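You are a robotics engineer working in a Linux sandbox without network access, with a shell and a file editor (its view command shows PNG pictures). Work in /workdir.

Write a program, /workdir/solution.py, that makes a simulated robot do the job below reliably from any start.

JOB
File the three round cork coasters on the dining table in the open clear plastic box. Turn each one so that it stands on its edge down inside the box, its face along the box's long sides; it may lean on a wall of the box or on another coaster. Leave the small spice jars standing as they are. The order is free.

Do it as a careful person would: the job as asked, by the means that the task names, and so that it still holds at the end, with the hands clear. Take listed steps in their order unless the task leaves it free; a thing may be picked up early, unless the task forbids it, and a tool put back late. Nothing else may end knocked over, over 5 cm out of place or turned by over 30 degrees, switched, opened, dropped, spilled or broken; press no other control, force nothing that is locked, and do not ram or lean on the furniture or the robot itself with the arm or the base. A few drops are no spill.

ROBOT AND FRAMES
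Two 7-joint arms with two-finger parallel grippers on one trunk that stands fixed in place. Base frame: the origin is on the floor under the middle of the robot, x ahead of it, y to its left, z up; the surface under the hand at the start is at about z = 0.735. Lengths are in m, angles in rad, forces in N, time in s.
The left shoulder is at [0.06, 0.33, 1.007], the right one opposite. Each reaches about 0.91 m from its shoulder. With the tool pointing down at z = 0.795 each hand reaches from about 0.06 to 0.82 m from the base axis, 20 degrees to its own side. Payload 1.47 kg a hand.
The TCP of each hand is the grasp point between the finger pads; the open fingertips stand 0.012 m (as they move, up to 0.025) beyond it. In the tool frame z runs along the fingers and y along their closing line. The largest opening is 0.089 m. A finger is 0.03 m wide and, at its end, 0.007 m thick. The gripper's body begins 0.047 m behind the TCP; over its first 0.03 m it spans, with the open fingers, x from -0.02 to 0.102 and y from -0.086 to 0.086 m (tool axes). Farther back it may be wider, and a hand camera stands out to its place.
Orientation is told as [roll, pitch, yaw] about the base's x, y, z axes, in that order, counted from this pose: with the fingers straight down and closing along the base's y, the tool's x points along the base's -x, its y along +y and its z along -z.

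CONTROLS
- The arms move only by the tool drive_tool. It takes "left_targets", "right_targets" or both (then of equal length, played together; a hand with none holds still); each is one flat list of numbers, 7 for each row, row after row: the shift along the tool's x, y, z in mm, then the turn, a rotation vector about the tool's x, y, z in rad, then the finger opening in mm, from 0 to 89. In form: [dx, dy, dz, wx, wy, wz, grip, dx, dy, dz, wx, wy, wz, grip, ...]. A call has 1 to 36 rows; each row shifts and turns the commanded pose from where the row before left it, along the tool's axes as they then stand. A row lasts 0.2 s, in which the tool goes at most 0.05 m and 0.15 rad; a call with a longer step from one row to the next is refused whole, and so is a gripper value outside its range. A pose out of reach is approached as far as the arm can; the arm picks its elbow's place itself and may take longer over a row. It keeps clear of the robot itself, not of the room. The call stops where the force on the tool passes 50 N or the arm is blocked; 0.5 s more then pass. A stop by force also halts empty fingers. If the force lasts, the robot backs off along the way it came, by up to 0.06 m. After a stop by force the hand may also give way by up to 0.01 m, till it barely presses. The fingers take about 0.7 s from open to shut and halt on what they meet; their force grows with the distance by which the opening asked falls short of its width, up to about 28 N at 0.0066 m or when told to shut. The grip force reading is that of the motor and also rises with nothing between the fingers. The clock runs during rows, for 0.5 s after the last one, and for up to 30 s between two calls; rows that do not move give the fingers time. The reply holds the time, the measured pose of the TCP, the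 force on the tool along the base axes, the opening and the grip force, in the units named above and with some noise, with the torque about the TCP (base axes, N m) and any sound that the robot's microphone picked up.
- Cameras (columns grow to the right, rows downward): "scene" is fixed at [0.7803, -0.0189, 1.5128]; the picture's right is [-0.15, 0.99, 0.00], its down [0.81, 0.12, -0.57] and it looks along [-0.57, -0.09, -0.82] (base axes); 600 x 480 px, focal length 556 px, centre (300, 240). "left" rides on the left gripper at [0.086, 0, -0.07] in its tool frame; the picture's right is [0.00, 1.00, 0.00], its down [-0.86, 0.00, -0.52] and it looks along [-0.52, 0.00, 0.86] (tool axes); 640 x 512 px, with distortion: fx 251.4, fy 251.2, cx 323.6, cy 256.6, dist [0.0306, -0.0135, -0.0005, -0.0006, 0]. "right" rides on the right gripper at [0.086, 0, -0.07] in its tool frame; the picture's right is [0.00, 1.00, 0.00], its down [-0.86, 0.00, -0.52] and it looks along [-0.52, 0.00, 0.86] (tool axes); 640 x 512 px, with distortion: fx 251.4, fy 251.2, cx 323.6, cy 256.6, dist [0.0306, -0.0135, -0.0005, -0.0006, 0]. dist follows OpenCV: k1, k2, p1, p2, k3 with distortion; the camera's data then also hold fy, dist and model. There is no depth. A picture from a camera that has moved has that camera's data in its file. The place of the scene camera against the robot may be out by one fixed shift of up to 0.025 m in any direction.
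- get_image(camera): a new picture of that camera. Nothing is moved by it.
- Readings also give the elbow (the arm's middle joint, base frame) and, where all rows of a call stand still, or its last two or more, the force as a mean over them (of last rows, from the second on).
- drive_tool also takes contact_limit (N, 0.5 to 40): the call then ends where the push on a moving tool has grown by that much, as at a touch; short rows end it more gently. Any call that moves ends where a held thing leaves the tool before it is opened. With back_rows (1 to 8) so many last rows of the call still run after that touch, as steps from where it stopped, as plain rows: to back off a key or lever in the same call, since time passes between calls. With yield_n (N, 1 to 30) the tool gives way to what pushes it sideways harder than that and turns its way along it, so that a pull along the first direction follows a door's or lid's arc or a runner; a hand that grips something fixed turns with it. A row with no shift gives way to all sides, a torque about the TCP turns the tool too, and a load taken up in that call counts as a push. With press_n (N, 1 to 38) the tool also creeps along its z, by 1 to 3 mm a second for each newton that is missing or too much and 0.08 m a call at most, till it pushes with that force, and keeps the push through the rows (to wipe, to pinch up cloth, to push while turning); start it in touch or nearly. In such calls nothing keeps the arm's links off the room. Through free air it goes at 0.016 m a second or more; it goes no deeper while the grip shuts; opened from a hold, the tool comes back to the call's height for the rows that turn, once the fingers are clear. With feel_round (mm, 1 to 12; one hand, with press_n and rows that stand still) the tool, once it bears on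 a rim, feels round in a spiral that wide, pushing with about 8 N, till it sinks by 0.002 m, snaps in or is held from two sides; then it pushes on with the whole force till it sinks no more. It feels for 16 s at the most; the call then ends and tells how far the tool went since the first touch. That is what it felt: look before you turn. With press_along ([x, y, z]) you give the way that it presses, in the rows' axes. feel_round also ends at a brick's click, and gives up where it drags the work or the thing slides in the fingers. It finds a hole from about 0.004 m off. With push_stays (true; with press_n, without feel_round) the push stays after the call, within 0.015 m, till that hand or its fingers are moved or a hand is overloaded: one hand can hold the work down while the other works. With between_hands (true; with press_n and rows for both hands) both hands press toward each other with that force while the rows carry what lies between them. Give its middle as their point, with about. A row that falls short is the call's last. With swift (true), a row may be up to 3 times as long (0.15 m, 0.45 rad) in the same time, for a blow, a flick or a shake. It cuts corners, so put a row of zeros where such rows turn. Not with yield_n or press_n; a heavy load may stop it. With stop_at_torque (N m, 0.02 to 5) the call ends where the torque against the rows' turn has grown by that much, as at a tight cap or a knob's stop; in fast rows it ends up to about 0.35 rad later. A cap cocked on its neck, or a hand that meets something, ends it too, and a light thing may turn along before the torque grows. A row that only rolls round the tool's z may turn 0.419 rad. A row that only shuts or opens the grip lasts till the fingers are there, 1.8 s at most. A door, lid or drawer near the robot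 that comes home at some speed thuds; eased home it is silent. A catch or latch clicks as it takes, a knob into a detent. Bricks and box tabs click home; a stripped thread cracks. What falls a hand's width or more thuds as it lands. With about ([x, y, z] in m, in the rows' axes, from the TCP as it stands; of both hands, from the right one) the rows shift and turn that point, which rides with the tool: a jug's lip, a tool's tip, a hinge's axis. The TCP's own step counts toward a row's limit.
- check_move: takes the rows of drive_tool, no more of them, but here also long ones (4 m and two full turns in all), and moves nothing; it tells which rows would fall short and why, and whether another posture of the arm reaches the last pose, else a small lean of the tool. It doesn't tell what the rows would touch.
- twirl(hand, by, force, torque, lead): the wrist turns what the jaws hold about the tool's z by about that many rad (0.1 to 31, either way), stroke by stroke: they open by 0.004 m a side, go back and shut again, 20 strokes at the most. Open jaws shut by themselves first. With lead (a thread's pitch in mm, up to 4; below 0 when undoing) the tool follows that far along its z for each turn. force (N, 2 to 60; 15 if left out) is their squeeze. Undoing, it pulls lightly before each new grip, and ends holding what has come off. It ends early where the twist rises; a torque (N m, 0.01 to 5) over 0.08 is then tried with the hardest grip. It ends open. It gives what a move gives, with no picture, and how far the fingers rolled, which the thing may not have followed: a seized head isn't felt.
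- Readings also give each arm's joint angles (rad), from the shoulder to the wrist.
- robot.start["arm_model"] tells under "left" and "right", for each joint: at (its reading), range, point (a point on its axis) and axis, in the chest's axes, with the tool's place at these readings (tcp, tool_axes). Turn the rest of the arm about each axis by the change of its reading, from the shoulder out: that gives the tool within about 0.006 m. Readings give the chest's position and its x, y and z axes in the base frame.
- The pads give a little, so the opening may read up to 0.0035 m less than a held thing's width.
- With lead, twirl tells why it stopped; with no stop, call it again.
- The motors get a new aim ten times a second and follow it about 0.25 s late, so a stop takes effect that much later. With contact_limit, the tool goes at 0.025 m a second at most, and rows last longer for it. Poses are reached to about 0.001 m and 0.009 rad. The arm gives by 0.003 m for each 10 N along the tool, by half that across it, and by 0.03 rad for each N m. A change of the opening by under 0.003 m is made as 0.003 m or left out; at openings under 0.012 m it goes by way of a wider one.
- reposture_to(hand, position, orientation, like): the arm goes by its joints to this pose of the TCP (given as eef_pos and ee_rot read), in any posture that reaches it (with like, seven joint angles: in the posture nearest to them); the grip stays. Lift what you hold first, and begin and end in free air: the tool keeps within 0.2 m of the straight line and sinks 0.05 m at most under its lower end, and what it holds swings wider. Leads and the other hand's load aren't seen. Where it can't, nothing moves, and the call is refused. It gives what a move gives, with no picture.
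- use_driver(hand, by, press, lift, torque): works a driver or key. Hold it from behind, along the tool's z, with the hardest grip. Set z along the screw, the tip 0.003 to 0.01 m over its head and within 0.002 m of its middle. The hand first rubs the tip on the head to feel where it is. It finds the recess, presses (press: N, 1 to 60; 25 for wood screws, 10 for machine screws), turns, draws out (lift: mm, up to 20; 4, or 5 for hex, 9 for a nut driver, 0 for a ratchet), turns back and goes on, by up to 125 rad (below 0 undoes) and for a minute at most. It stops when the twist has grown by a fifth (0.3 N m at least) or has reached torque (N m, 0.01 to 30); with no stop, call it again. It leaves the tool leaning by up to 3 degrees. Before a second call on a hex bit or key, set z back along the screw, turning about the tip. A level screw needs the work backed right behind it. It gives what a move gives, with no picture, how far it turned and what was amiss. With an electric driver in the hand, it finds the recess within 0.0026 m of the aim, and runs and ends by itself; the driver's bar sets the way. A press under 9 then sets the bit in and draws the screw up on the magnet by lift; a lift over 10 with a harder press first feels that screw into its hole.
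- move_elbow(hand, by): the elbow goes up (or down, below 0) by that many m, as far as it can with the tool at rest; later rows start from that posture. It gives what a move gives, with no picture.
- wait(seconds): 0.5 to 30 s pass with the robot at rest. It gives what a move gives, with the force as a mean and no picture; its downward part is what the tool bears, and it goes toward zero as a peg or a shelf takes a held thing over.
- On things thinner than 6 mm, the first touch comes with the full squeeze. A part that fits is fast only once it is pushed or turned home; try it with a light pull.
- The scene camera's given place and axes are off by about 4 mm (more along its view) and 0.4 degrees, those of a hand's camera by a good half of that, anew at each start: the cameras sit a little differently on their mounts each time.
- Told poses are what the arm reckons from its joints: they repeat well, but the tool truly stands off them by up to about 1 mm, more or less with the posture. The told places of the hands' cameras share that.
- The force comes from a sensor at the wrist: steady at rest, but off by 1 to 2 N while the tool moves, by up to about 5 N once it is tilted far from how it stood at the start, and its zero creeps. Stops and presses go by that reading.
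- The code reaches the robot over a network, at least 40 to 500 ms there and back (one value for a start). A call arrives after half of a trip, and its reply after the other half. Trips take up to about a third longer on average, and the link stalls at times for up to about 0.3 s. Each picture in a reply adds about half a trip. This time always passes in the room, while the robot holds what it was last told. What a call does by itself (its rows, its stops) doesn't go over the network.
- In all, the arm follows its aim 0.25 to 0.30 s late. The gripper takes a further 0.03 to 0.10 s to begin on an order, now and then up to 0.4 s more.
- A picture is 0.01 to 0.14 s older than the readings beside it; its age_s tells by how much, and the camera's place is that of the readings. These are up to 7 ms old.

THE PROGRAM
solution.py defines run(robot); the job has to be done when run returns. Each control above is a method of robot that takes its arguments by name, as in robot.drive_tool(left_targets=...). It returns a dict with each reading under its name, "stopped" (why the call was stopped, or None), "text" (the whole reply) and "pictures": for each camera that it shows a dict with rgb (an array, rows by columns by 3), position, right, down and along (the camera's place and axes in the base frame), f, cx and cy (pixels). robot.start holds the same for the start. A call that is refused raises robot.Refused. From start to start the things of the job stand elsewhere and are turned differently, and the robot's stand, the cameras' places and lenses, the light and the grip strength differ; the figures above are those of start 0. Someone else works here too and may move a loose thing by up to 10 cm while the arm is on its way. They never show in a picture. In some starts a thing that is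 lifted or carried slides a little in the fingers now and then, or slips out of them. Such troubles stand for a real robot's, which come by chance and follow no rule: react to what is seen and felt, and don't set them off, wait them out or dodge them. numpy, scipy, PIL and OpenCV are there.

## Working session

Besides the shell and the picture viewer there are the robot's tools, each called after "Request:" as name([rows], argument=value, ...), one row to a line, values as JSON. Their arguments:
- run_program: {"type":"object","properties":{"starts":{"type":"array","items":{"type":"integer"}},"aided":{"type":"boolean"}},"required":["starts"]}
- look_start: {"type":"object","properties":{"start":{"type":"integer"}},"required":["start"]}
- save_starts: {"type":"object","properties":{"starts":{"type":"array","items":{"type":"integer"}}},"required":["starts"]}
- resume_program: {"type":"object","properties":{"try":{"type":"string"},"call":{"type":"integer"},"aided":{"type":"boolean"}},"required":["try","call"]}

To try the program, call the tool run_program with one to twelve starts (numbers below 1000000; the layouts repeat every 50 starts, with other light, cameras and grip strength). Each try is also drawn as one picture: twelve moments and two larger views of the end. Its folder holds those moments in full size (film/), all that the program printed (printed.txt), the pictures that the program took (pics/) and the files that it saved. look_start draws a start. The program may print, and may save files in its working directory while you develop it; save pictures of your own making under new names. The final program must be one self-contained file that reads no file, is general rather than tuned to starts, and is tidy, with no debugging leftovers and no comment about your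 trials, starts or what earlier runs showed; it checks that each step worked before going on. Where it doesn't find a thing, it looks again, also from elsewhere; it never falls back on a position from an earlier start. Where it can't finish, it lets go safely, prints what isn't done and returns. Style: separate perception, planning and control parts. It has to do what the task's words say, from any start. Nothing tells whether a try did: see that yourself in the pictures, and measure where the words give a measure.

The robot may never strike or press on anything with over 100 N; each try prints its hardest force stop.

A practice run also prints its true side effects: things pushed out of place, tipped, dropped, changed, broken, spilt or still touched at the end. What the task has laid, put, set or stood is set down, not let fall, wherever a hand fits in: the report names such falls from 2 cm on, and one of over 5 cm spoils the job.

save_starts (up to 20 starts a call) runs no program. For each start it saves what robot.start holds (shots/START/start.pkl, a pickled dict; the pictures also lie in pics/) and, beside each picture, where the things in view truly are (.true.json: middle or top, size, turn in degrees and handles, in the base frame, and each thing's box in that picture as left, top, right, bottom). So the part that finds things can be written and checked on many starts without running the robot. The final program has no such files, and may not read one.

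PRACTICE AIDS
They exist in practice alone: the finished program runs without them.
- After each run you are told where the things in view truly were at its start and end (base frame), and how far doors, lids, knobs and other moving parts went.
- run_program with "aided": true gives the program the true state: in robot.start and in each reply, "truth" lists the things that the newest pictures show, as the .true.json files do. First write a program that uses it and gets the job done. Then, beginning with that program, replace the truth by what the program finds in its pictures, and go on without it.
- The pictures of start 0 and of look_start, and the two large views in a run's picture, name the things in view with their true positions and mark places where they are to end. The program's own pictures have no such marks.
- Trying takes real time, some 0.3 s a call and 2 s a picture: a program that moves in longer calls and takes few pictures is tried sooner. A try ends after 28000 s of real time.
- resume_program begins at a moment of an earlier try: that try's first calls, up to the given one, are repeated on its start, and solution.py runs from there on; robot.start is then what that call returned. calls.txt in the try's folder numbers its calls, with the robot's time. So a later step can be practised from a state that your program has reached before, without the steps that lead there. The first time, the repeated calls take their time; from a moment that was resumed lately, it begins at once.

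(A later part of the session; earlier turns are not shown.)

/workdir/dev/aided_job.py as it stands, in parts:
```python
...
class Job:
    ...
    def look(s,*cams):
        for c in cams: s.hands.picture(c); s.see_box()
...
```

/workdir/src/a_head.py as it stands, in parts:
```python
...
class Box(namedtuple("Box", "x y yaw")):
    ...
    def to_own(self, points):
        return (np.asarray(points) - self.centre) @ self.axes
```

```bash
cd /workdir && ls -la . src dev && cat src/a_head.py src/c_plan.py
```

```text
.:
total 56
drwxr-xr-x  8 agent agent  4096 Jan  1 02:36 .
drwxr-xr-x 22 root  root   4096 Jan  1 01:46 ..
drwxr-xr-x  2 agent agent  4096 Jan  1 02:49 dev
drwxr-xr-x  2 agent agent  4096 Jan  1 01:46 pics
drwxr-xr-x  9 agent agent  4096 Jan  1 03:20 runs
drwxr-xr-x 42 agent agent  4096 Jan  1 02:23 shots
-rw-r--r--  1 agent agent 23884 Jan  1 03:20 solution.py
drwxr-xr-x  2 agent agent  4096 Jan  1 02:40 src
drwxr-xr-x  3 agent agent  4096 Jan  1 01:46 start0

dev:
total 12320
drwxr-xr-x 2 agent agent    4096 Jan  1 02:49 .
drwxr-xr-x 8 agent agent    4096 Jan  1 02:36 ..
-rw-r--r-- 1 agent agent    5418 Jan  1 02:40 aided_job.py
-rw-r--r-- 1 agent agent    2267 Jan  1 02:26 base.py
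-rw-r--r-- 1 agent agent     406 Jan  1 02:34 cam.py
-rw-r--r-- 1 agent agent     994 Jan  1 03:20 e.py
-rw-r--r-- 1 agent agent     856 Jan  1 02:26 exp1.py
-rw-r--r-- 1 agent agent    2771 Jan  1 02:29 exp2.py
-rw-r--r-- 1 agent agent    1139 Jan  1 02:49 exp_place.py
-rw-r--r-- 1 agent agent     819 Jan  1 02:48 hist.py
-rw-r--r-- 1 agent agent    1605 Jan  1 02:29 kin.py
-rw-r--r-- 1 agent agent     853 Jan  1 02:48 lm.py
-rw-r--r-- 1 agent agent    1901 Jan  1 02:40 logger.py
-rw-r--r-- 1 agent agent     784 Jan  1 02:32 mont.py
-rw-r--r-- 1 agent agent 4334240 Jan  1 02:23 ov0.png
-rw-r--r-- 1 agent agent 4172801 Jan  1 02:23 ov1.png
-rw-r--r-- 1 agent agent     388 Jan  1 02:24 ov2.py
-rw-r--r-- 1 agent agent     744 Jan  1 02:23 overview.py
-rw-r--r-- 1 agent agent   19404 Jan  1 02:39 plan.txt
-rw-r--r-- 1 agent agent    2587 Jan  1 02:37 plan_test.py
-rw-r--r-- 1 agent agent     929 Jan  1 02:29 t1.py
-rw-r--r-- 1 agent agent     604 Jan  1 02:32 t2.py
-rw-r--r-- 1 agent agent    1084 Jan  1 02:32 t3.py
-rw-r--r-- 1 agent agent    1382 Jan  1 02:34 t4.py
-rw-r--r-- 1 agent agent    1405 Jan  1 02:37 t5.py
-rw-r--r-- 1 agent agent    1051 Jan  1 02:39 t6.py
-rw-r--r-- 1 agent agent 3984905 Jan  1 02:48 v.png

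src:
total 32
drwxr-xr-x 2 agent agent  4096 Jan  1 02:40 .
drwxr-xr-x 8 agent agent  4096 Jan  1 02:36 ..
-rw-r--r-- 1 agent agent  2742 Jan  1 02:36 a_head.py
-rw-r--r-- 1 agent agent 14969 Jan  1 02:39 c_plan.py
-rw-r--r-- 1 agent agent  4040 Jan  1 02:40 d_control.py
"""File the cork coasters that lie on the spice jars upright in the clear box.

Each coaster is pinched by its faces where it overhangs its jar, turned upright, stood on the
floor of the box by touch and left leaning on a long wall or on the coaster before it.
Lengths are in metres, angles in radians, places in the robot's base frame.
"""
import itertools
from collections import namedtuple

import cv2
import numpy as np
from scipy.optimize import least_squares
from scipy.spatial.transform import Rotation

# ======================================================================================
# The things, the hand and shared geometry
# ======================================================================================

TABLE = 0.735
COASTERS = 3
COASTER_RADIUS, COASTER_THICKNESS = 0.047, 0.006
JAR_RADIUS, JAR_TOP = 0.023, TABLE + 0.096
BOX_HALF = np.array([0.081, 0.045])
BOX_FLOOR, BOX_RIM = TABLE + 0.004, TABLE + 0.061

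HANDS = ("left", "right")
SIDE = {"left": 1, "right": -1}
FULL_OPENING = 0.089
TOOL_DOWN = np.diag([-1.0, 1.0, -1.0])
CAMERA_PLACE = np.array([0.086, 0.0, -0.07])
CAMERA_PITCH = np.radians(31)
UP = np.array([0.0, 0.0, 1.0])

Pose = namedtuple("Pose", "p R")
Disc = namedtuple("Disc", "centre normal")


def unit(v):
    v = np.asarray(v, float)
    return v / np.maximum(np.linalg.norm(v, axis=-1, keepdims=True), 1e-12)


def heading(angle):
    return np.array([np.cos(angle), np.sin(angle), 0.0])


def turn(rotvec):
    return Rotation.from_rotvec(rotvec).as_matrix()


def frame(z, y):
    """Tool axes with the fingers along z and their closing line as near to y as can be."""
    z = unit(z)
    y = unit(y - z * np.dot(y, z))
    return np.column_stack([np.cross(y, z), y, z])


def shifted(pose, by):
    return Pose(pose.p + by, pose.R)


def plane_axes(normal):
    """Two axes of the plane with this normal; the second one points up the slope."""
    level = np.cross(UP, normal)
    level = unit(level) if np.linalg.norm(level) > 1e-6 else heading(0)
    return level, np.cross(normal, level)


def slope(disc):
    """Angle of the disc against the table: 0 lying, pi/2 standing."""
    return np.arccos(min(1.0, abs(disc.normal[2])))


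def flat_distance(a, b):
    return np.linalg.norm((np.asarray(a) - b)[..., :2], axis=-1)


class Box(namedtuple("Box", "x y yaw")):
    """The box's place on the table; its own axes are long, short and up."""

    @property
    def centre(self):
        return np.array([self.x, self.y, 0.0])

    @property
    def axes(self):
        return turn(UP * self.yaw)

    def to_base(self, points):
        return np.asarray(points) @ self.axes.T + self.centre

    def to_own(self, points):
        return (np.asarray(points) - self.centre) @ self.axes


# ======================================================================================
# Planning: the arms' kinematics, what they could touch, and the choice of ways
# ======================================================================================

PINCH_OPENING = 0.024
PINCH_REACH = 0.050          # from the TCP to the middle of a pinched coaster
STAND_OFF = 0.045            # way in from beside a coaster
HOVER = 0.115                # height over a grasp at which the hand travels
ENTRY = 0.125                # height of a coaster's foot over the box's floor before it goes in
LAST_DROP = 0.018            # the part of the way down that is felt
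FIRST_LANE, LANE_PITCH = 0.024, 0.010
FIRST_LEAN, NEXT_LEAN = np.radians(12), np.radians(8)
CLEARANCE, COMFORT = 0.008, 0.04

# Balls (x, y, z, radius) that cover the hand in its own axes, with nearly shut fingers.
HAND_BALLS = np.array(
    [(x, y, 0.012, 0.012) for x in (-0.007, 0.007) for y in (-0.008, 0.008)]
    + [(0, s * y, z, r) for s in (-1, 1) for y, z, r in
       ((0.018, -0.018, 0.020), (0.042, -0.048, 0.022), (0.025, -0.074, 0.034), (0.022, -0.112, 0.040))]
    + [(-0.040, 0, -0.092, 0.032), (0.055, 0, -0.100, 0.020), (0.088, 0, -0.076, 0.028),
       (0, 0, -0.158, 0.062), (0, 0, -0.205, 0.048), (0, 0, -0.252, 0.052)])
OPEN_FINGER_BALLS = np.array([(0, s * y, z, r) for s in (-1, 1) for y, z, r in
                              ((0.049, 0.0, 0.016), (0.060, -0.030, 0.022), (0.068, -0.060, 0.022))])

Cylinder = namedtuple("Cylinder", "centre axis radius half_height")
Plan = namedtuple("Plan", "cost hand legs details")


def coaster_solid(disc):
    return Cylinder(disc.centre, disc.normal, COASTER_RADIUS, COASTER_THICKNESS / 2)


def column(place, radius, top):
    return Cylinder(np.array([place[0], place[1], (top + TABLE) / 2]), UP, radius, (top - TABLE) / 2)


def held_balls(grip):
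    """Balls round the rim of a pinched coaster whose middle is at grip in the hand's axes."""
    angles = np.linspace(0, 2 * np.pi, 16, endpoint=False)
    ring = (COASTER_RADIUS - 0.005) * np.column_stack([np.cos(angles), 0 * angles, np.sin(angles)])
    return np.column_stack([ring + grip, np.full(len(ring), 0.006)])


class Arm:
    """Kinematics of one arm; every method works on many postures at once."""

    def __init__(self, start, hand):
        model = start["arm_model"][hand]
        chest, chest_axes = np.array(start["chest position"]), np.array(start["chest axes"])
        self.rest, self.limits = np.array(model["at"]), np.array(model["range"])
        self.points = np.array(model["point"]) @ chest_axes + chest
        self.axes = unit(np.array(model["axis"]) @ chest_axes)
        tool_axes = Rotation.from_matrix((np.array(model["tool_axes"]) @ chest_axes).T).as_matrix()
        self.tool = Pose(np.array(model["tcp"]) @ chest_axes + chest, tool_axes)
        self.shoulder = self.points[0]
        self.cross = np.array([np.cross(np.eye(3), axis) for axis in self.axes])

    def chain(self, q):
        """A point on each joint's axis, the axes, and the tool's pose."""
        change = (q - self.rest)[..., None, None]
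        joints = np.eye(3) + np.sin(change) * self.cross + (1 - np.cos(change)) * (self.cross @ self.cross)
        R, shift = np.tile(np.eye(3), (len(q), 1, 1)), np.zeros((len(q), 3))
        points, axes = np.zeros((2, len(q), 7, 3))
        for i in range(7):
            points[:, i], axes[:, i] = R @ self.points[i] + shift, R @ self.axes[i]
            R = R @ joints[:, i]
            shift = points[:, i] - R @ self.points[i]
        return points, axes, Pose(R @ self.tool.p + shift, R @ self.tool.R)

    def follow(self, q, path):
        """Postures along tool paths, moving the joints as little as possible, as the robot does."""
        postures, reached = [], np.ones(len(q), bool)
        for step in range(path.p.shape[1]):
            before = q
            for _ in range(3):
                points, axes, tool = self.chain(q)
                twist = np.cross(tool.R, path.R[:, step], axis=1).sum(axis=2) / 2
                miss = np.concatenate([path.p[:, step] - tool.p, 0.25 * twist], axis=1)
                Jt = np.concatenate([np.cross(axes, tool.p[:, None] - points), 0.25 * axes], axis=2)
                move = Jt @ np.linalg.solve(Jt.transpose(0, 2, 1) @ Jt + 2e-5 * np.eye(6), miss[..., None])
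                q = q + np.clip(move[..., 0], -0.4, 0.4)
            reached &= (np.linalg.norm(miss, axis=1) < 0.002) & (np.abs(q - before).max(axis=1) < 0.55)
            postures.append(q)
        return np.stack(postures, axis=1), reached

    def balls(self, q, load=None):
        """Centres and radii of balls that cover the arm, from the shoulder out to its load."""
        points, axes, tool = self.chain(q)
        shoulder, elbow, wrist, across = points[:, 0], points[:, 3], points[:, 4], axes[:, 5]
        back = axes[:, 4] * np.sign(np.sum(axes[:, 4] * (elbow - wrist), axis=1, keepdims=True))
        links = [((shoulder + elbow) / 2, 0.075), (elbow, 0.085), (wrist + 0.25 * back, 0.06),
                 (wrist + 0.16 * back, 0.06), (wrist + 0.08 * back, 0.075),
                 (wrist + 0.06 * across, 0.052), (wrist - 0.06 * across, 0.052),
                 ((wrist + tool.p - 0.22 * tool.R[:, :, 2]) / 2, 0.052)]
        own = HAND_BALLS if load is None else np.vstack([HAND_BALLS, load])
        carried = tool.p[:, None] + own[:, :3] @ tool.R.transpose(0, 2, 1)
        centres = np.concatenate([np.stack([c for c, _ in links], axis=1), carried], axis=1)
        return centres, np.concatenate([[r for _, r in links], own[:, 3]])

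    def strain(self, q):
        """0 for an easy posture, 1 or more near a joint's end or with the elbow stretched."""
        spare = np.minimum(q - self.limits[:, 0], self.limits[:, 1] - q).min(axis=-1)
        points = self.chain(q)[0]
        span = np.linalg.norm(points[:, 4] - points[:, 0], axis=-1)
        return np.maximum(np.clip((0.35 - spare) / 0.27, 0, None), np.clip((span - 0.61) / 0.033, 0, None))


def solid_distance(excess):
    """Signed distance from a solid, given by how much a point exceeds it in each direction."""
    return np.linalg.norm(np.maximum(excess, 0), axis=-1) + np.minimum(excess.max(axis=-1), 0)


class Room(namedtuple("Room", "solids box other_arm")):
    """What an arm has to keep clear of: cylinders, the box, the other arm and the table."""

    def without(self, place, radius=0.03):
        return self._replace(solids=[s for s in self.solids if flat_distance(s.centre, place) > radius])

    def clearance(self, arm, q, load=None):
        centres, radii = arm.balls(q, load)
        gaps = [centres[..., 2] - TABLE + CLEARANCE]
        for solid in self.solids:
            offset = centres - solid.centre
            along = offset @ solid.axis
            across = np.sqrt(np.maximum(np.sum(offset ** 2, axis=-1) - along ** 2, 0))
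            gaps.append(solid_distance(np.stack([across - solid.radius, abs(along) - solid.half_height], -1)))
        if self.box is not None:
            gaps.append(solid_distance(abs(self.box.to_own(centres) - UP * TABLE) - [*BOX_HALF, BOX_RIM - TABLE]))
        gap = (np.min(gaps, axis=0) - radii).min(axis=1)

        others, other_radii = self.other_arm
        apart = np.sum(centres ** 2, -1)[..., None] + np.sum(others ** 2, -1) - 2 * centres @ others.T
        gap = np.minimum(gap, (np.sqrt(abs(apart)) - other_radii - radii[:, None]).min(axis=(1, 2)) - 0.03)
        outer, outer_radii = centres[:, 3:], radii[3:]
        trunk = np.hypot(flat_distance(outer, arm.shoulder), np.maximum(outer[..., 2] - arm.shoulder[2], 0)) - 0.06
        trunk = np.minimum(trunk, np.linalg.norm(outer - arm.shoulder, axis=-1) - 0.10)
        gap = np.minimum(gap, (trunk - outer_radii).min(axis=1))
        upper_arm = np.linalg.norm(centres[:, 8:, None] - centres[:, None, :2], axis=-1) - radii[:2]
        return np.minimum(gap, (upper_arm - radii[8:, None]).min(axis=(1, 2)))


def glide(start, end, steps, long_way=False, ease=False):
    """Tool poses from start to end: straight, swinging the fingers' direction while rolling about it."""
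    t = np.linspace(0, 1, steps + 1)[1:]
    if ease:
        t = t - np.sin(2 * np.pi * t) / (4 * np.pi)
    axis = np.cross(start.R[:, 2], end.R[:, 2])
    swing = unit(axis) * np.arctan2(np.linalg.norm(axis), start.R[:, 2] @ end.R[:, 2])
    rest = (turn(swing) @ start.R).T @ end.R
    roll = np.arctan2(rest[1, 0], rest[0, 0])
    if long_way:
        roll -= 2 * np.pi * np.sign(roll)
    R = turn(t[:, None] * swing) @ start.R @ turn(t[:, None] * UP * roll)
    return Pose(start.p + t[:, None] * (end.p - start.p), R)


# One stretch of a way: where it ends, whether it rolls the long way round, what is near, what is held.
Leg = namedtuple("Leg", "end long_way room load", defaults=(False, None, None))
Way = namedtuple("Way", "cost risk q pose legs details")


def extend(arm, options, steps):
    """Try out options (way so far, further legs, their price, details); return the ways that work, best first."""
    ways = [Way(way.cost + price, 0, way.q, way.pose, way.legs + list(legs), {**way.details, **details})
            for way, legs, price, details in options]
    for index, count in zip(range(-len(steps), 0), steps):
        if not ways:
            break
        paths = [glide(way.pose, way.legs[index].end, count, way.legs[index].long_way) for way in ways]
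        start = np.array([way.q for way in ways])
        postures, reached = arm.follow(start, Pose(*map(np.array, zip(*paths))))
        kept = []
        for way, q in itertools.compress(zip(ways, postures), reached):
            leg = way.legs[index]
            strain = arm.strain(q)
            if strain.max() > max(1, strain[0]) or strain[-1] > 1:
                continue
            gap = leg.room.clearance(arm, q, leg.load)
            if gap.min() < min(CLEARANCE, gap[0]) or gap[-1] < CLEARANCE:
                continue
            travel = np.abs(np.diff(np.vstack([way.q, q]), axis=0)).sum()
            risk = max(way.risk, 0.6 * strain.max() ** 2 + 1.5 * max(0, 1 - gap.min() / COMFORT) ** 2)
            kept.append(way._replace(cost=way.cost + 0.04 * travel + risk - way.risk, risk=risk, q=q[-1], pose=leg.end))
        ways = kept
    return sorted(ways, key=lambda way: way.cost)


def easy_posture(arm, pose):
    """The posture for a tool pose near pointing down that has the elbow up and the joints well off their ends."""
    seeds = np.array([[swing, 0.2, 0, 2.0, 0, 1.0, roll] for swing in (-0.5, 0, 0.5) for roll in (-2, 0, 2)], float)
    paths = [glide(Pose(p, R), pose, 20) for p, R in zip(*arm.chain(seeds)[2])]
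    q, reached = arm.follow(seeds, Pose(*map(np.array, zip(*paths))))
    q = q[:, -1]
    return q[np.argmin(abs(q[:, 2]) + abs(q[:, 4]) + 5 * arm.strain(q) + 100 * ~reached)]


def travel(arm, way, goals, room, load=None):
    """Ways on to any of the goals (pose, price, details), rolling the hand either way round."""
    options = [(way, [Leg(pose, long_way, room, load)], price, details)
               for pose, price, details in goals for long_way in (False, True)]
    return extend(arm, options, [24])


def pinch_poses(disc, R):
    """Over, beside and at a coaster that is taken with the hand's axes R."""
    lifted = disc.normal * np.sign(disc.normal[2]) * 0.001
    at = Pose(disc.centre + lifted - R[:, 2] * PINCH_REACH, R)
    beside = shifted(at, -R[:, 2] * STAND_OFF)
    return shifted(beside, UP * HOVER), beside, at


def plan_pinch(arm, way, disc, room):
    """Ways to pinch a coaster on its jar, best from the robot's side, and to lift it.

    The hand may first swing out sideways: that brings the wrist up, clear of the table.
    """
    near = room.without(disc.centre)
    outward = np.arctan2(*(disc.centre - arm.shoulder)[1::-1])
    swung = travel(arm, way, [(pinch_poses(disc, frame(heading(outward + off), sign * UP))[0], 0, {"swing": off, "sign": sign})
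                              for off in (-1.0, 1.0) for sign in (1, -1)], room)
    options = []
    for off in np.radians(np.arange(-100, 101, 5)):
        starts = [(way, sign, long_way) for sign in (1, -1) for long_way in (False, True)]
        starts += [(w, w.details["sign"], False) for w in swung if 0 < off / w.details["swing"] < 1]
        for start, sign, long_way in starts:
            R = frame(heading(outward + off), sign * UP)
            over, beside, at = pinch_poses(disc, R)
            legs = [Leg(over, long_way, room), Leg(beside, False, near), Leg(at, False, near),
                    Leg(shifted(at, UP * HOVER), False, near, held_balls(UP * PINCH_REACH))]
            options.append((start, legs, 0.3 * off ** 2, {"pinch": R}))
    return extend(arm, options, [24, 5, 3, 4])


# Where a coaster is to stand: the wall it leans to (+1 or -1 along the box's short axis), its
# foot's distance from the box's middle line, its lean; the hand's slant in its plane and its facing.
Slot = namedtuple("Slot", "wall lane lean slant facing")


def slot_poses(box, slot, grip):
    """Hand poses over the box, inside its rim, just over its floor and at the floor."""
    wall = slot.wall * box.axes[:, 1]
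    rise = UP * np.cos(slot.lean) + wall * np.sin(slot.lean)
    normal = np.cross(rise, box.axes[:, 0])
    R = frame(turn(normal * slot.slant) @ -rise, slot.facing * normal)
    foot = box.centre + wall * slot.lane + UP * BOX_FLOOR
    at = Pose(foot + rise * COASTER_RADIUS - R @ grip, R)
    inward = -wall * 0.010
    return (shifted(at, rise * ENTRY + inward), shifted(at, rise * 0.04 + inward),
            shifted(at, rise * LAST_DROP), at)


def free_lanes(box, filed):
    """For each long wall: the next lane, the lean to hold there, and how many stand there already."""
    lanes = {wall: (FIRST_LANE, FIRST_LEAN, 0) for wall in (1, -1)}
    for disc in filed:
        centre, rise = box.to_own(disc.centre), plane_axes(disc.normal)[1] @ box.axes
        wall = 1 if rise[1] > 0 else -1
        lane = wall * (centre[1] - rise[1] * COASTER_RADIUS) - LANE_PITCH
        lanes[wall] = (min(lanes[wall][0], lane), NEXT_LEAN, lanes[wall][2] + 1)
    return lanes


def plan_filing(arm, ways, box, filed, room, grip):
    """Ways on from these ways that stand the pinched coaster in the box."""
    load = held_balls(grip)
    outside = room._replace(box=None, solids=[s for s in room.solids if not any(s.centre is d.centre for d in filed)])
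    options = []
    for way, (wall, (lane, lean, count)), slant, facing, long_way in itertools.product(
            ways, free_lanes(box, filed).items(), np.radians([0, -12, 12, -24, 24]), (1, -1), (False, True)):
        slot = Slot(wall, lane, lean, slant, facing)
        over, _, _, at = slot_poses(box, slot, grip)
        legs = [Leg(over, long_way, room, load), Leg(shifted(at, UP * 0.002), False, outside, load)]
        options.append((way, legs, 0.7 * count + 2 * slant ** 2, {"slot": slot}))
    return extend(arm, options, [24, 5])
```

```bash
cd /workdir && cat src/d_control.py dev/aided_job.py dev/logger.py dev/exp_place.py dev/e.py
```

```text
# ======================================================================================
# Control: checked motions of the two hands
# ======================================================================================

Pace = namedtuple("Pace", "shift turn")      # the most per row of 0.2 s
BRISK, CARRY, CAREFUL, FEEL = Pace(0.048, 0.145), Pace(0.035, 0.13), Pace(0.012, 0.06), Pace(0.002, 0.02)
MOST_ROWS = 36


class Setback(Exception):
    """A step did not go as planned."""


class Hands:
    def __init__(self, robot):
        self.robot, self.reading = robot, robot.start
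        self.opening = {hand: FULL_OPENING for hand in HANDS}

    def pose(self, hand):
        R = Rotation.from_euler("xyz", self.reading[f"{hand}_ee_rot"]).as_matrix() @ TOOL_DOWN
        return Pose(np.array(self.reading[f"{hand}_eef_pos"]), R)

    def joints(self, hand):
        return np.array(self.reading[f"{hand}_joint angles"])

    def holds(self, hand):
        """Whether the shut fingers have something as thick as a coaster between them."""
        return self.opening[hand] == 0 and self.reading[f"{hand}_width"] > 0.002

    def _drive(self, hand, rows, **limits):
        rows = np.column_stack([rows, np.full(len(rows), 1000 * self.opening[hand])])
        for first in range(0, len(rows), MOST_ROWS):
            targets = {f"{hand}_targets": rows[first:first + MOST_ROWS].ravel().tolist()}
            self.reading = self.robot.drive_tool(**targets, **limits)
            if self.reading["stopped"]:
                break
        return self.reading["stopped"]

    def _rows(self, hand, legs, pace):
        start, rows = self.pose(hand), []
        for leg in legs:
            fine = self._steps(start, glide(start, leg.end, 40, leg.long_way))
            length = np.linalg.norm(fine.reshape(-1, 2, 3), axis=2).sum(axis=0) / [1000 * pace.shift, pace.turn]
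            ease = pace is not FEEL
            count = int(length.max() * (1.5 if ease else 1)) + 1
            rows.append(self._steps(start, glide(start, leg.end, count, leg.long_way, ease)))
            start = leg.end
        return np.vstack(rows)

    @staticmethod
    def _steps(start, path):
        p, R = np.vstack([start.p, path.p]), np.concatenate([start.R[None], path.R])
        back = R[:-1].transpose(0, 2, 1)
        shifts = (back @ np.diff(p, axis=0)[..., None])[..., 0]
        return np.column_stack([1000 * shifts, Rotation.from_matrix(back @ R[1:]).as_rotvec()])

    def follow(self, hand, legs, pace, **limits):
        """Go along the legs and make sure of having arrived."""
        stopped = self._drive(hand, self._rows(hand, legs, pace), **limits)
        pose, goal = self.pose(hand), legs[-1].end
        if stopped:
            raise Setback(f"the {hand} hand was stopped: {stopped}")
        if np.linalg.norm(pose.p - goal.p) > 0.008 or np.linalg.norm(pose.R - goal.R) > 0.07:
            raise Setback(f"the {hand} hand fell short of its goal")

    def move(self, hand, goals, pace, **limits):
        self.follow(hand, [Leg(goal) for goal in goals], pace, **limits)

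    def feel_for(self, hand, goal, force=3.0):
        """Creep towards the goal; tell whether something was met on the way."""
        return bool(self._drive(hand, self._rows(hand, [Leg(goal)], FEEL), contact_limit=force))

    def set_opening(self, hand, opening):
        self.opening[hand] = opening
        self._drive(hand, np.zeros((2, 6)))

    def reposture(self, hand, pose, like):
        """Go to the pose by the joints; tell whether the arm found a way."""
        orientation = Rotation.from_matrix(pose.R @ TOOL_DOWN).as_euler("xyz")
        try:
            self.reading = self.robot.reposture_to(hand=hand, position=pose.p.tolist(),
                                                   orientation=orientation.tolist(), like=like.tolist())
        except self.robot.Refused:
            return False
        return not self.reading["stopped"]

    def picture(self, camera):
        return self.robot.get_image(camera=camera)["pictures"][camera]


def station(hand,place,tilt):
    s=SIDE[hand]
    return Pose(np.array([place[0],s*place[1],place[2]]),turn([-s*tilt,0,0])@turn(-s*UP*np.pi/2)@TOOL_DOWN)
class Job:
    def __init__(s,robot):
        s.robot=robot; s.hands=Hands(robot); s.arms={h:Arm(robot.start,h) for h in HANDS}
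        s.todo=[Disc(np.array(t['centre']),UP) for t in robot.true if t['name']=='cork coaster']; s.jars=[d.centre for d in s.todo]; s.filed=[]; s.see_box()
    def see_box(s):
        b=[t for t in s.robot.true if t['name']=='food box' and 'centre' in t]
        if b:
            box=Box(*b[0]['centre'][:2],np.radians(b[0]['yaw']))
            if hasattr(s,'box') and flat_distance(box.centre,s.box.centre)>.004: print('BOX MOVED',np.round(s.box,3),np.round(box,3),'call',len(s.robot.log))
            if hasattr(s,'box'): s.filed=[Disc(box.to_base(s.box.to_own(d.centre)),box.axes@s.box.axes.T@d.normal) for d in s.filed]
            s.box=box
    def room(s,h,skip=None):
        o='left' if h=='right' else 'right'; c,r=s.arms[o].balls(s.hands.joints(o)[None],OPEN_FINGER_BALLS)
        return Room([coaster_solid(d) for d in s.todo+s.filed if d is not skip]+[column(j,JAR_RADIUS,JAR_TOP) for j in s.jars]+[column([-.03,0],.04,1.6),column(s.arms[o].shoulder,.08,1.08)],s.box,(c[0],r))
    def here(s,h): return Way(0,0,s.hands.joints(h),s.hands.pose(h),[],{})
    def home(s,h,P):
        q=easy_posture(s.arms[h],P); Q=np.linspace(s.hands.joints(h),q,20)
        ok=s.hands.reposture(h,P,q); s.robot.say('   like',q.round(2),ok,'gap',s.room(h).clearance(s.arms[h],Q).min().round(3),'minz',s.arms[h].chain(Q)[2].p[:,2].min().round(3))
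        if not ok:
            print('REPOSTURE REFUSED'); w=travel(s.arms[h],s.here(h),[(P,0,{})],s.room(h)); s.hands.follow(h,w[0].legs,BRISK)
    def look(s,*cams):
        for c in cams: s.hands.picture(c); s.see_box()
    def run(s):
        H=s.hands
        for h in HANDS:
            H.set_opening(h,PINCH_OPENING)
            s.home(h,station(h,(.54,.22,1.04),.17)); s.look(h)
            s.home(h,station(h,(.42,.42,1.06),.3)); s.look(h)
        s.look('scene')
        while s.todo:
            best=None
            for d in sorted(s.todo,key=lambda d:flat_distance(d.centre,s.box.centre)):
                for h in HANDS:
                    w=plan_pinch(s.arms[h],s.here(h),d,s.room(h))
                    w2=plan_filing(s.arms[h],w[:4],s.box,s.filed,s.room(h,d),UP*PINCH_REACH)
                    if w2 and (best is None or w2[0].cost<best[0].cost): best=(w2[0],h,d)
                if best and best[0].cost<2.5: break
            w,h,d=best; o='left' if h=='right' else 'right'; R=w.details['pinch']; over,beside,at=pinch_poses(d,R)
            print(h,d.centre,'az %.0f'%np.degrees(np.arctan2(R[1,2],R[0,2])),'cost %.2f'%w.cost)
            try:
                H.follow(h,w.legs[:-5],BRISK); s.look(h)
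                tr=[t for t in s.robot.true if t['name']=='cork coaster' and np.linalg.norm(t['centre']-d.centre)<.003]
                if not tr: print('COASTER MOVED',s.robot.true); return
                H.move(h,[beside],CARRY); s.look(h)
                H.move(h,[at],CAREFUL); H.set_opening(h,0)
                print('width',H.reading[h+'_width'],H.reading[h+'_gripper_force'])
                s.todo=[x for x in s.todo if x is not d]
                H.move(h,[shifted(at,UP*HOVER)],CARRY); s.look(h)
                grip=UP*PINCH_REACH
                for k in range(3):
                    w=plan_filing(s.arms[h],[s.here(h)],s.box,s.filed,s.room(h),grip)[0]; slot=w.details['slot']; b0=s.box
                    H.follow(h,w.legs[:1],CARRY); s.look(h)
                    if flat_distance(b0.centre,s.box.centre)<.01: break
                P=H.pose(h); t=min((t for t in s.robot.true if t['name']=='cork coaster'),key=lambda t:np.linalg.norm(t['centre']-P.p))
                grip=P.R.T@(t['centre']-P.p); print('  slot',np.round(slot,3),'grip',grip.round(4)); grip[1]=0
                over,inside,low,at=slot_poses(s.box,slot,grip)
                H.move(h,[inside,low],CAREFUL); s.look(h)
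                met=H.feel_for(h,shifted(at,unit(at.p-low.p)*.006)); print('  met',met,H.reading['stopped'],(H.pose(h).p-at.p).round(4))
                H.set_opening(h,.013)
                H.move(h,[shifted(H.pose(h),-at.R[:,2]*.035)],CAREFUL); H.move(h,[over],CARRY); s.look(h)
                t=min((t for t in s.robot.true if t['name']=='cork coaster'),key=lambda t:np.linalg.norm(t['centre']-(at.p+at.R@grip)))
                print('  placed',s.box.to_own(t['centre']).round(4),t['yaw'],t['tilt'],t['foot_top_z'],'box',np.round(s.box,3),np.degrees(s.box.yaw))
                wall=slot.wall*s.box.axes[:,1]; th=np.radians(abs(90-t['tilt'])); rise=UP*np.cos(th)+wall*np.sin(th)
                s.filed.append(Disc(np.array(t['centre']),np.cross(rise,s.box.axes[:,0])))
                H.set_opening(h,PINCH_OPENING)
                s.home(h,station(h,(.42,.42,1.06),.3)); s.look(h)
            except Setback as e:
                print('SETBACK',e,'call',len(s.robot.log)); s.robot.wait(seconds=2); s.look(h,o,'scene'); print([t for t in s.robot.true if 'coaster' in t['name']]); return
        s.look('scene')
        print('FINAL',[(s.box.to_own(t['centre']).round(3).tolist(),t['tilt'],(t['yaw']-np.degrees(s.box.yaw))%180) for t in s.robot.true if t['name']=='cork coaster'])
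def run(robot):
    r=LogRobot(robot)
    try: Job(r).run()
    finally: r.dump()
import pickle, time
class LogRobot:
    """Development wrapper: records every call with readings, pictures and truth."""
    def __init__(s,robot):
        s.r=robot; s.start=robot.start; s.Refused=robot.Refused; s.log=[('start',{},robot.start,'start')]; s.tag=''; s.truth={}; s.last=robot.start; s.out=open('trace.txt','w')
        s.note(robot.start)
    def note(s,r):
        if r.get('truth'): s.true=r['truth']
    def say(s,*a): print(*a,file=s.out); s.out.flush()
    def __getattr__(s,n):
        f=getattr(s.r,n)
        def g(**k):
            import inspect
            tag='/'.join(fr.function for fr in inspect.stack(0)[1:6][::-1] if not fr.function.startswith(('_','<')))
            try: r=f(**k)
            except s.Refused as e:
                s.say(len(s.log),n,tag,'REFUSED',e,k if n!='drive_tool' else ''); raise
            s.log.append((n,k,r,tag)); s.note(r)
            if 'clock' in r:
                s.last=r; h=k.get('hand') or ('left' if 'left_targets' in k else 'right')
                s.say(len(s.log)-1,n,tag,h,'t',r['clock'],'STOP '+str(r['stopped']) if r['stopped'] else '',r[h+'_eef_pos'],r[h+'_joint angles'],'F',r[h+'_contact_force'],'w',r[h+'_width'],[l for l in r['text'].split('\n') if 'sound' in l or 'heard' in l] or '')
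            else: s.say(len(s.log)-1,n,tag,k.get('camera',''))
            if r.get('truth'):
                cur=sorted((t['name'][:4],t['centre'],t['yaw'],t['tilt']) for t in r['truth'] if 'centre' in t and t['name'] in('cork coaster','food box'))
                if n=='get_image': s.say('      true',cur)
            return r
        return g
    def dump(s):
        out=[]
        for n,k,r,tag in s.log:
            r=dict(r); r['pictures']={c:{**p,'rgb':cv2.imencode('.png',p['rgb'][...,::-1])[1]} for c,p in (r.get('pictures') or {}).items()}
            out.append((n,k,r,tag))
        pickle.dump(out,open('log.pkl','wb'))
def show(r,box,label):
    out=[]
    for t in r.get('truth') or []:
        if t['name']=='food box' and 'centre' in t: box=Box(*t['centre'][:2],np.radians(t['yaw']))
    for t in r.get('truth') or []:
        if t['name']=='cork coaster' and t['centre'][2]<.83:
            o=box.to_own(t['centre']); out.append((round(o[1]*1000),round(o[0]*1000),round(o[2]*1000),abs(90-t['tilt'])))
    print(label,r.get('clock'),sorted(out),np.round(box,3))
    return box
def place(robot,H,h,box,slot,along=0,opening=.011,waits=(1,1,1,2,2,3,5,5,10,20)):
    grip=np.array([0,0,.050])
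    over,inside,low,at=[shifted(p,box.axes[:,0]*along) for p in slot_poses(box,slot,grip)]
    H.move(h,[over],CARRY); H.move(h,[inside,low],CAREFUL); show(H.reading,box,'low')
    met=H.feel_for(h,shifted(at,unit(at.p-low.p)*.006)); show(H.reading,box,'met %s'%(H.pose(h).p-at.p).round(4))
    H.set_opening(h,opening); show(H.reading,box,'open')
    H.move(h,[shifted(H.pose(h),-at.R[:,2]*.035)],CAREFUL); show(H.reading,box,'out'); H.move(h,[over],CARRY); show(H.reading,box,'over')
    for w in waits: box=show(robot.wait(seconds=w),box,'wait')
    H.picture(h)
def run(robot):
    h='left'; H=Hands(robot); H.opening={'left':0,'right':.024}; H.picture(h)
    box=show(robot.wait(seconds=1),Box(.513,-.037,-1.082),'w'); grip=np.array([-.001,0,.050])
    for lane,deg,slant in ((.020,0,0),(.020,0,.06),(.020,0,.12),(.020,2,0),(.022,-2,0),(.026,9,0),(.028,8,0),(.030,7,0),(.032,6,0)):
        th=np.radians(deg)
        over,inside,low,at=slot_poses(box,Slot(1,lane,th,slant,1),grip)
        H.move(h,[inside,low],CAREFUL)
        H.feel_for(h,shifted(at,unit(at.p-low.p)*.006)); show(H.reading,box,'%s met %s'%((lane,deg,slant),(H.pose(h).p-at.p).round(4)))
        H.set_opening(h,.024); show(H.reading,box,'   open')
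        for w in (4,): box=show(robot.wait(seconds=w),box,'   wait')
        H.set_opening(h,0); H.move(h,[inside],CAREFUL)
        P=H.pose(h); t=min((t for t in H.reading['truth'] if t['name']=='cork coaster'),key=lambda t:np.linalg.norm(t['centre']-P.p))
        grip=P.R.T@(t['centre']-P.p); print('   grip',grip.round(4)); grip[1]=0
```

```bash
cd /workdir && sed -i 's/^FIRST_LANE, LANE_PITCH = .*/FIRST_LANE, LANE_PITCH = 0.028, 0.013/; s/^FIRST_LEAN, NEXT_LEAN = .*/FIRST_LEAN, NEXT_LEAN = np.radians(7), np.radians(5)/' src/c_plan.py && python - <<'E'
s=open('dev/aided_job.py').read()
s=s.replace("""        s.look('scene')
        print('FINAL'""","""        for w in (2,5,10,20):
            s.robot.wait(seconds=w); print('WAIT',w,[(s.box.to_own(t['centre']).round(3).tolist(),t['tilt']) for t in s.robot.true if t['name']=='cork coaster'])
        s.look('scene')
        print('FINAL'""")
open('dev/aided_job.py','w').write(s)
E
cat src/a_head.py src/c_plan.py src/d_control.py dev/logger.py dev/aided_job.py > solution.py; cat dev/hist.py dev/lm.py dev/cam.py
```

```text
import pickle,sys,numpy as np
for run in sys.argv[1:]:
    log=pickle.load(open(run+'/log.pkl','rb')); clock=0; prev=None; box=None
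    print(run)
    for i,(n,k,r,tag) in enumerate(log):
        clock=r.get('clock',clock); T=r.get('truth') or []
        b=[t for t in T if t['name']=='food box' and 'centre' in t]
        if b: box=b[0]
        a=np.radians(box['yaw']); R=np.array([[np.cos(a),np.sin(a)],[-np.sin(a),np.cos(a)]])
        out=[]
        for t in T:
            if t['name']=='cork coaster' and t['centre'][2]<.83:
                o=R@(np.array(t['centre'][:2])-box['centre'][:2]); out.append((round(o[1]*1000),round(o[0]*1000),round(t['centre'][2]*1000),abs(90-t['tilt'])))
        out.sort()
        if out and out!=prev: print(i,n,clock,out,box['centre'][:2],r.get('stopped') or '')
        prev=out
import sys,cv2,numpy as np,pickle
# usage: lm.py run cols scale call...   (montage of logged pictures)
log=pickle.load(open(sys.argv[1]+'/log.pkl','rb')); cols=int(sys.argv[2]); sc=float(sys.argv[3]); ims=[]
idx=[i for i,e in enumerate(log) if e[2]['pictures']]
sel=[idx[int(a)] if a.startswith('-') else int(a) for a in sys.argv[4:]] or idx
for i in sel:
    for cam,p in log[i][2]['pictures'].items():
        im=cv2.imdecode(p['rgb'],1); c=np.zeros((512,640,3),np.uint8); c[:im.shape[0],:im.shape[1]]=im
        cv2.putText(c,f'{i} {cam} {log[i][3][-30:]}',(5,500),0,.7,(0,255,255),2); ims.append(c)
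while len(ims)%cols: ims.append(np.zeros_like(ims[0]))
g=np.vstack([np.hstack(ims[i:i+cols]) for i in range(0,len(ims),cols)])
cv2.imwrite('/workdir/dev/v.png',cv2.resize(g,None,fx=sc,fy=sc,interpolation=cv2.INTER_AREA if sc<1 else cv2.INTER_CUBIC))
def project(pic,X):
    R=np.array([pic['right'],pic['down'],pic['along']]); x=(np.asarray(X,float)-pic['position'])@R.T
    u=x[...,0]/x[...,2]; v=x[...,1]/x[...,2]
    if 'dist' in pic:
        k1,k2,p1,p2,k3=pic['dist']; r=u*u+v*v; g=1+k1*r+k2*r*r
        u,v=u*g+2*p1*u*v+p2*(r+2*u*u),v*g+p1*(r+2*v*v)+2*p2*u*v
    return np.stack([pic['cx']+pic['f']*u,pic['cy']+pic.get('fy',pic['f'])*v],-1),x[...,2]
```

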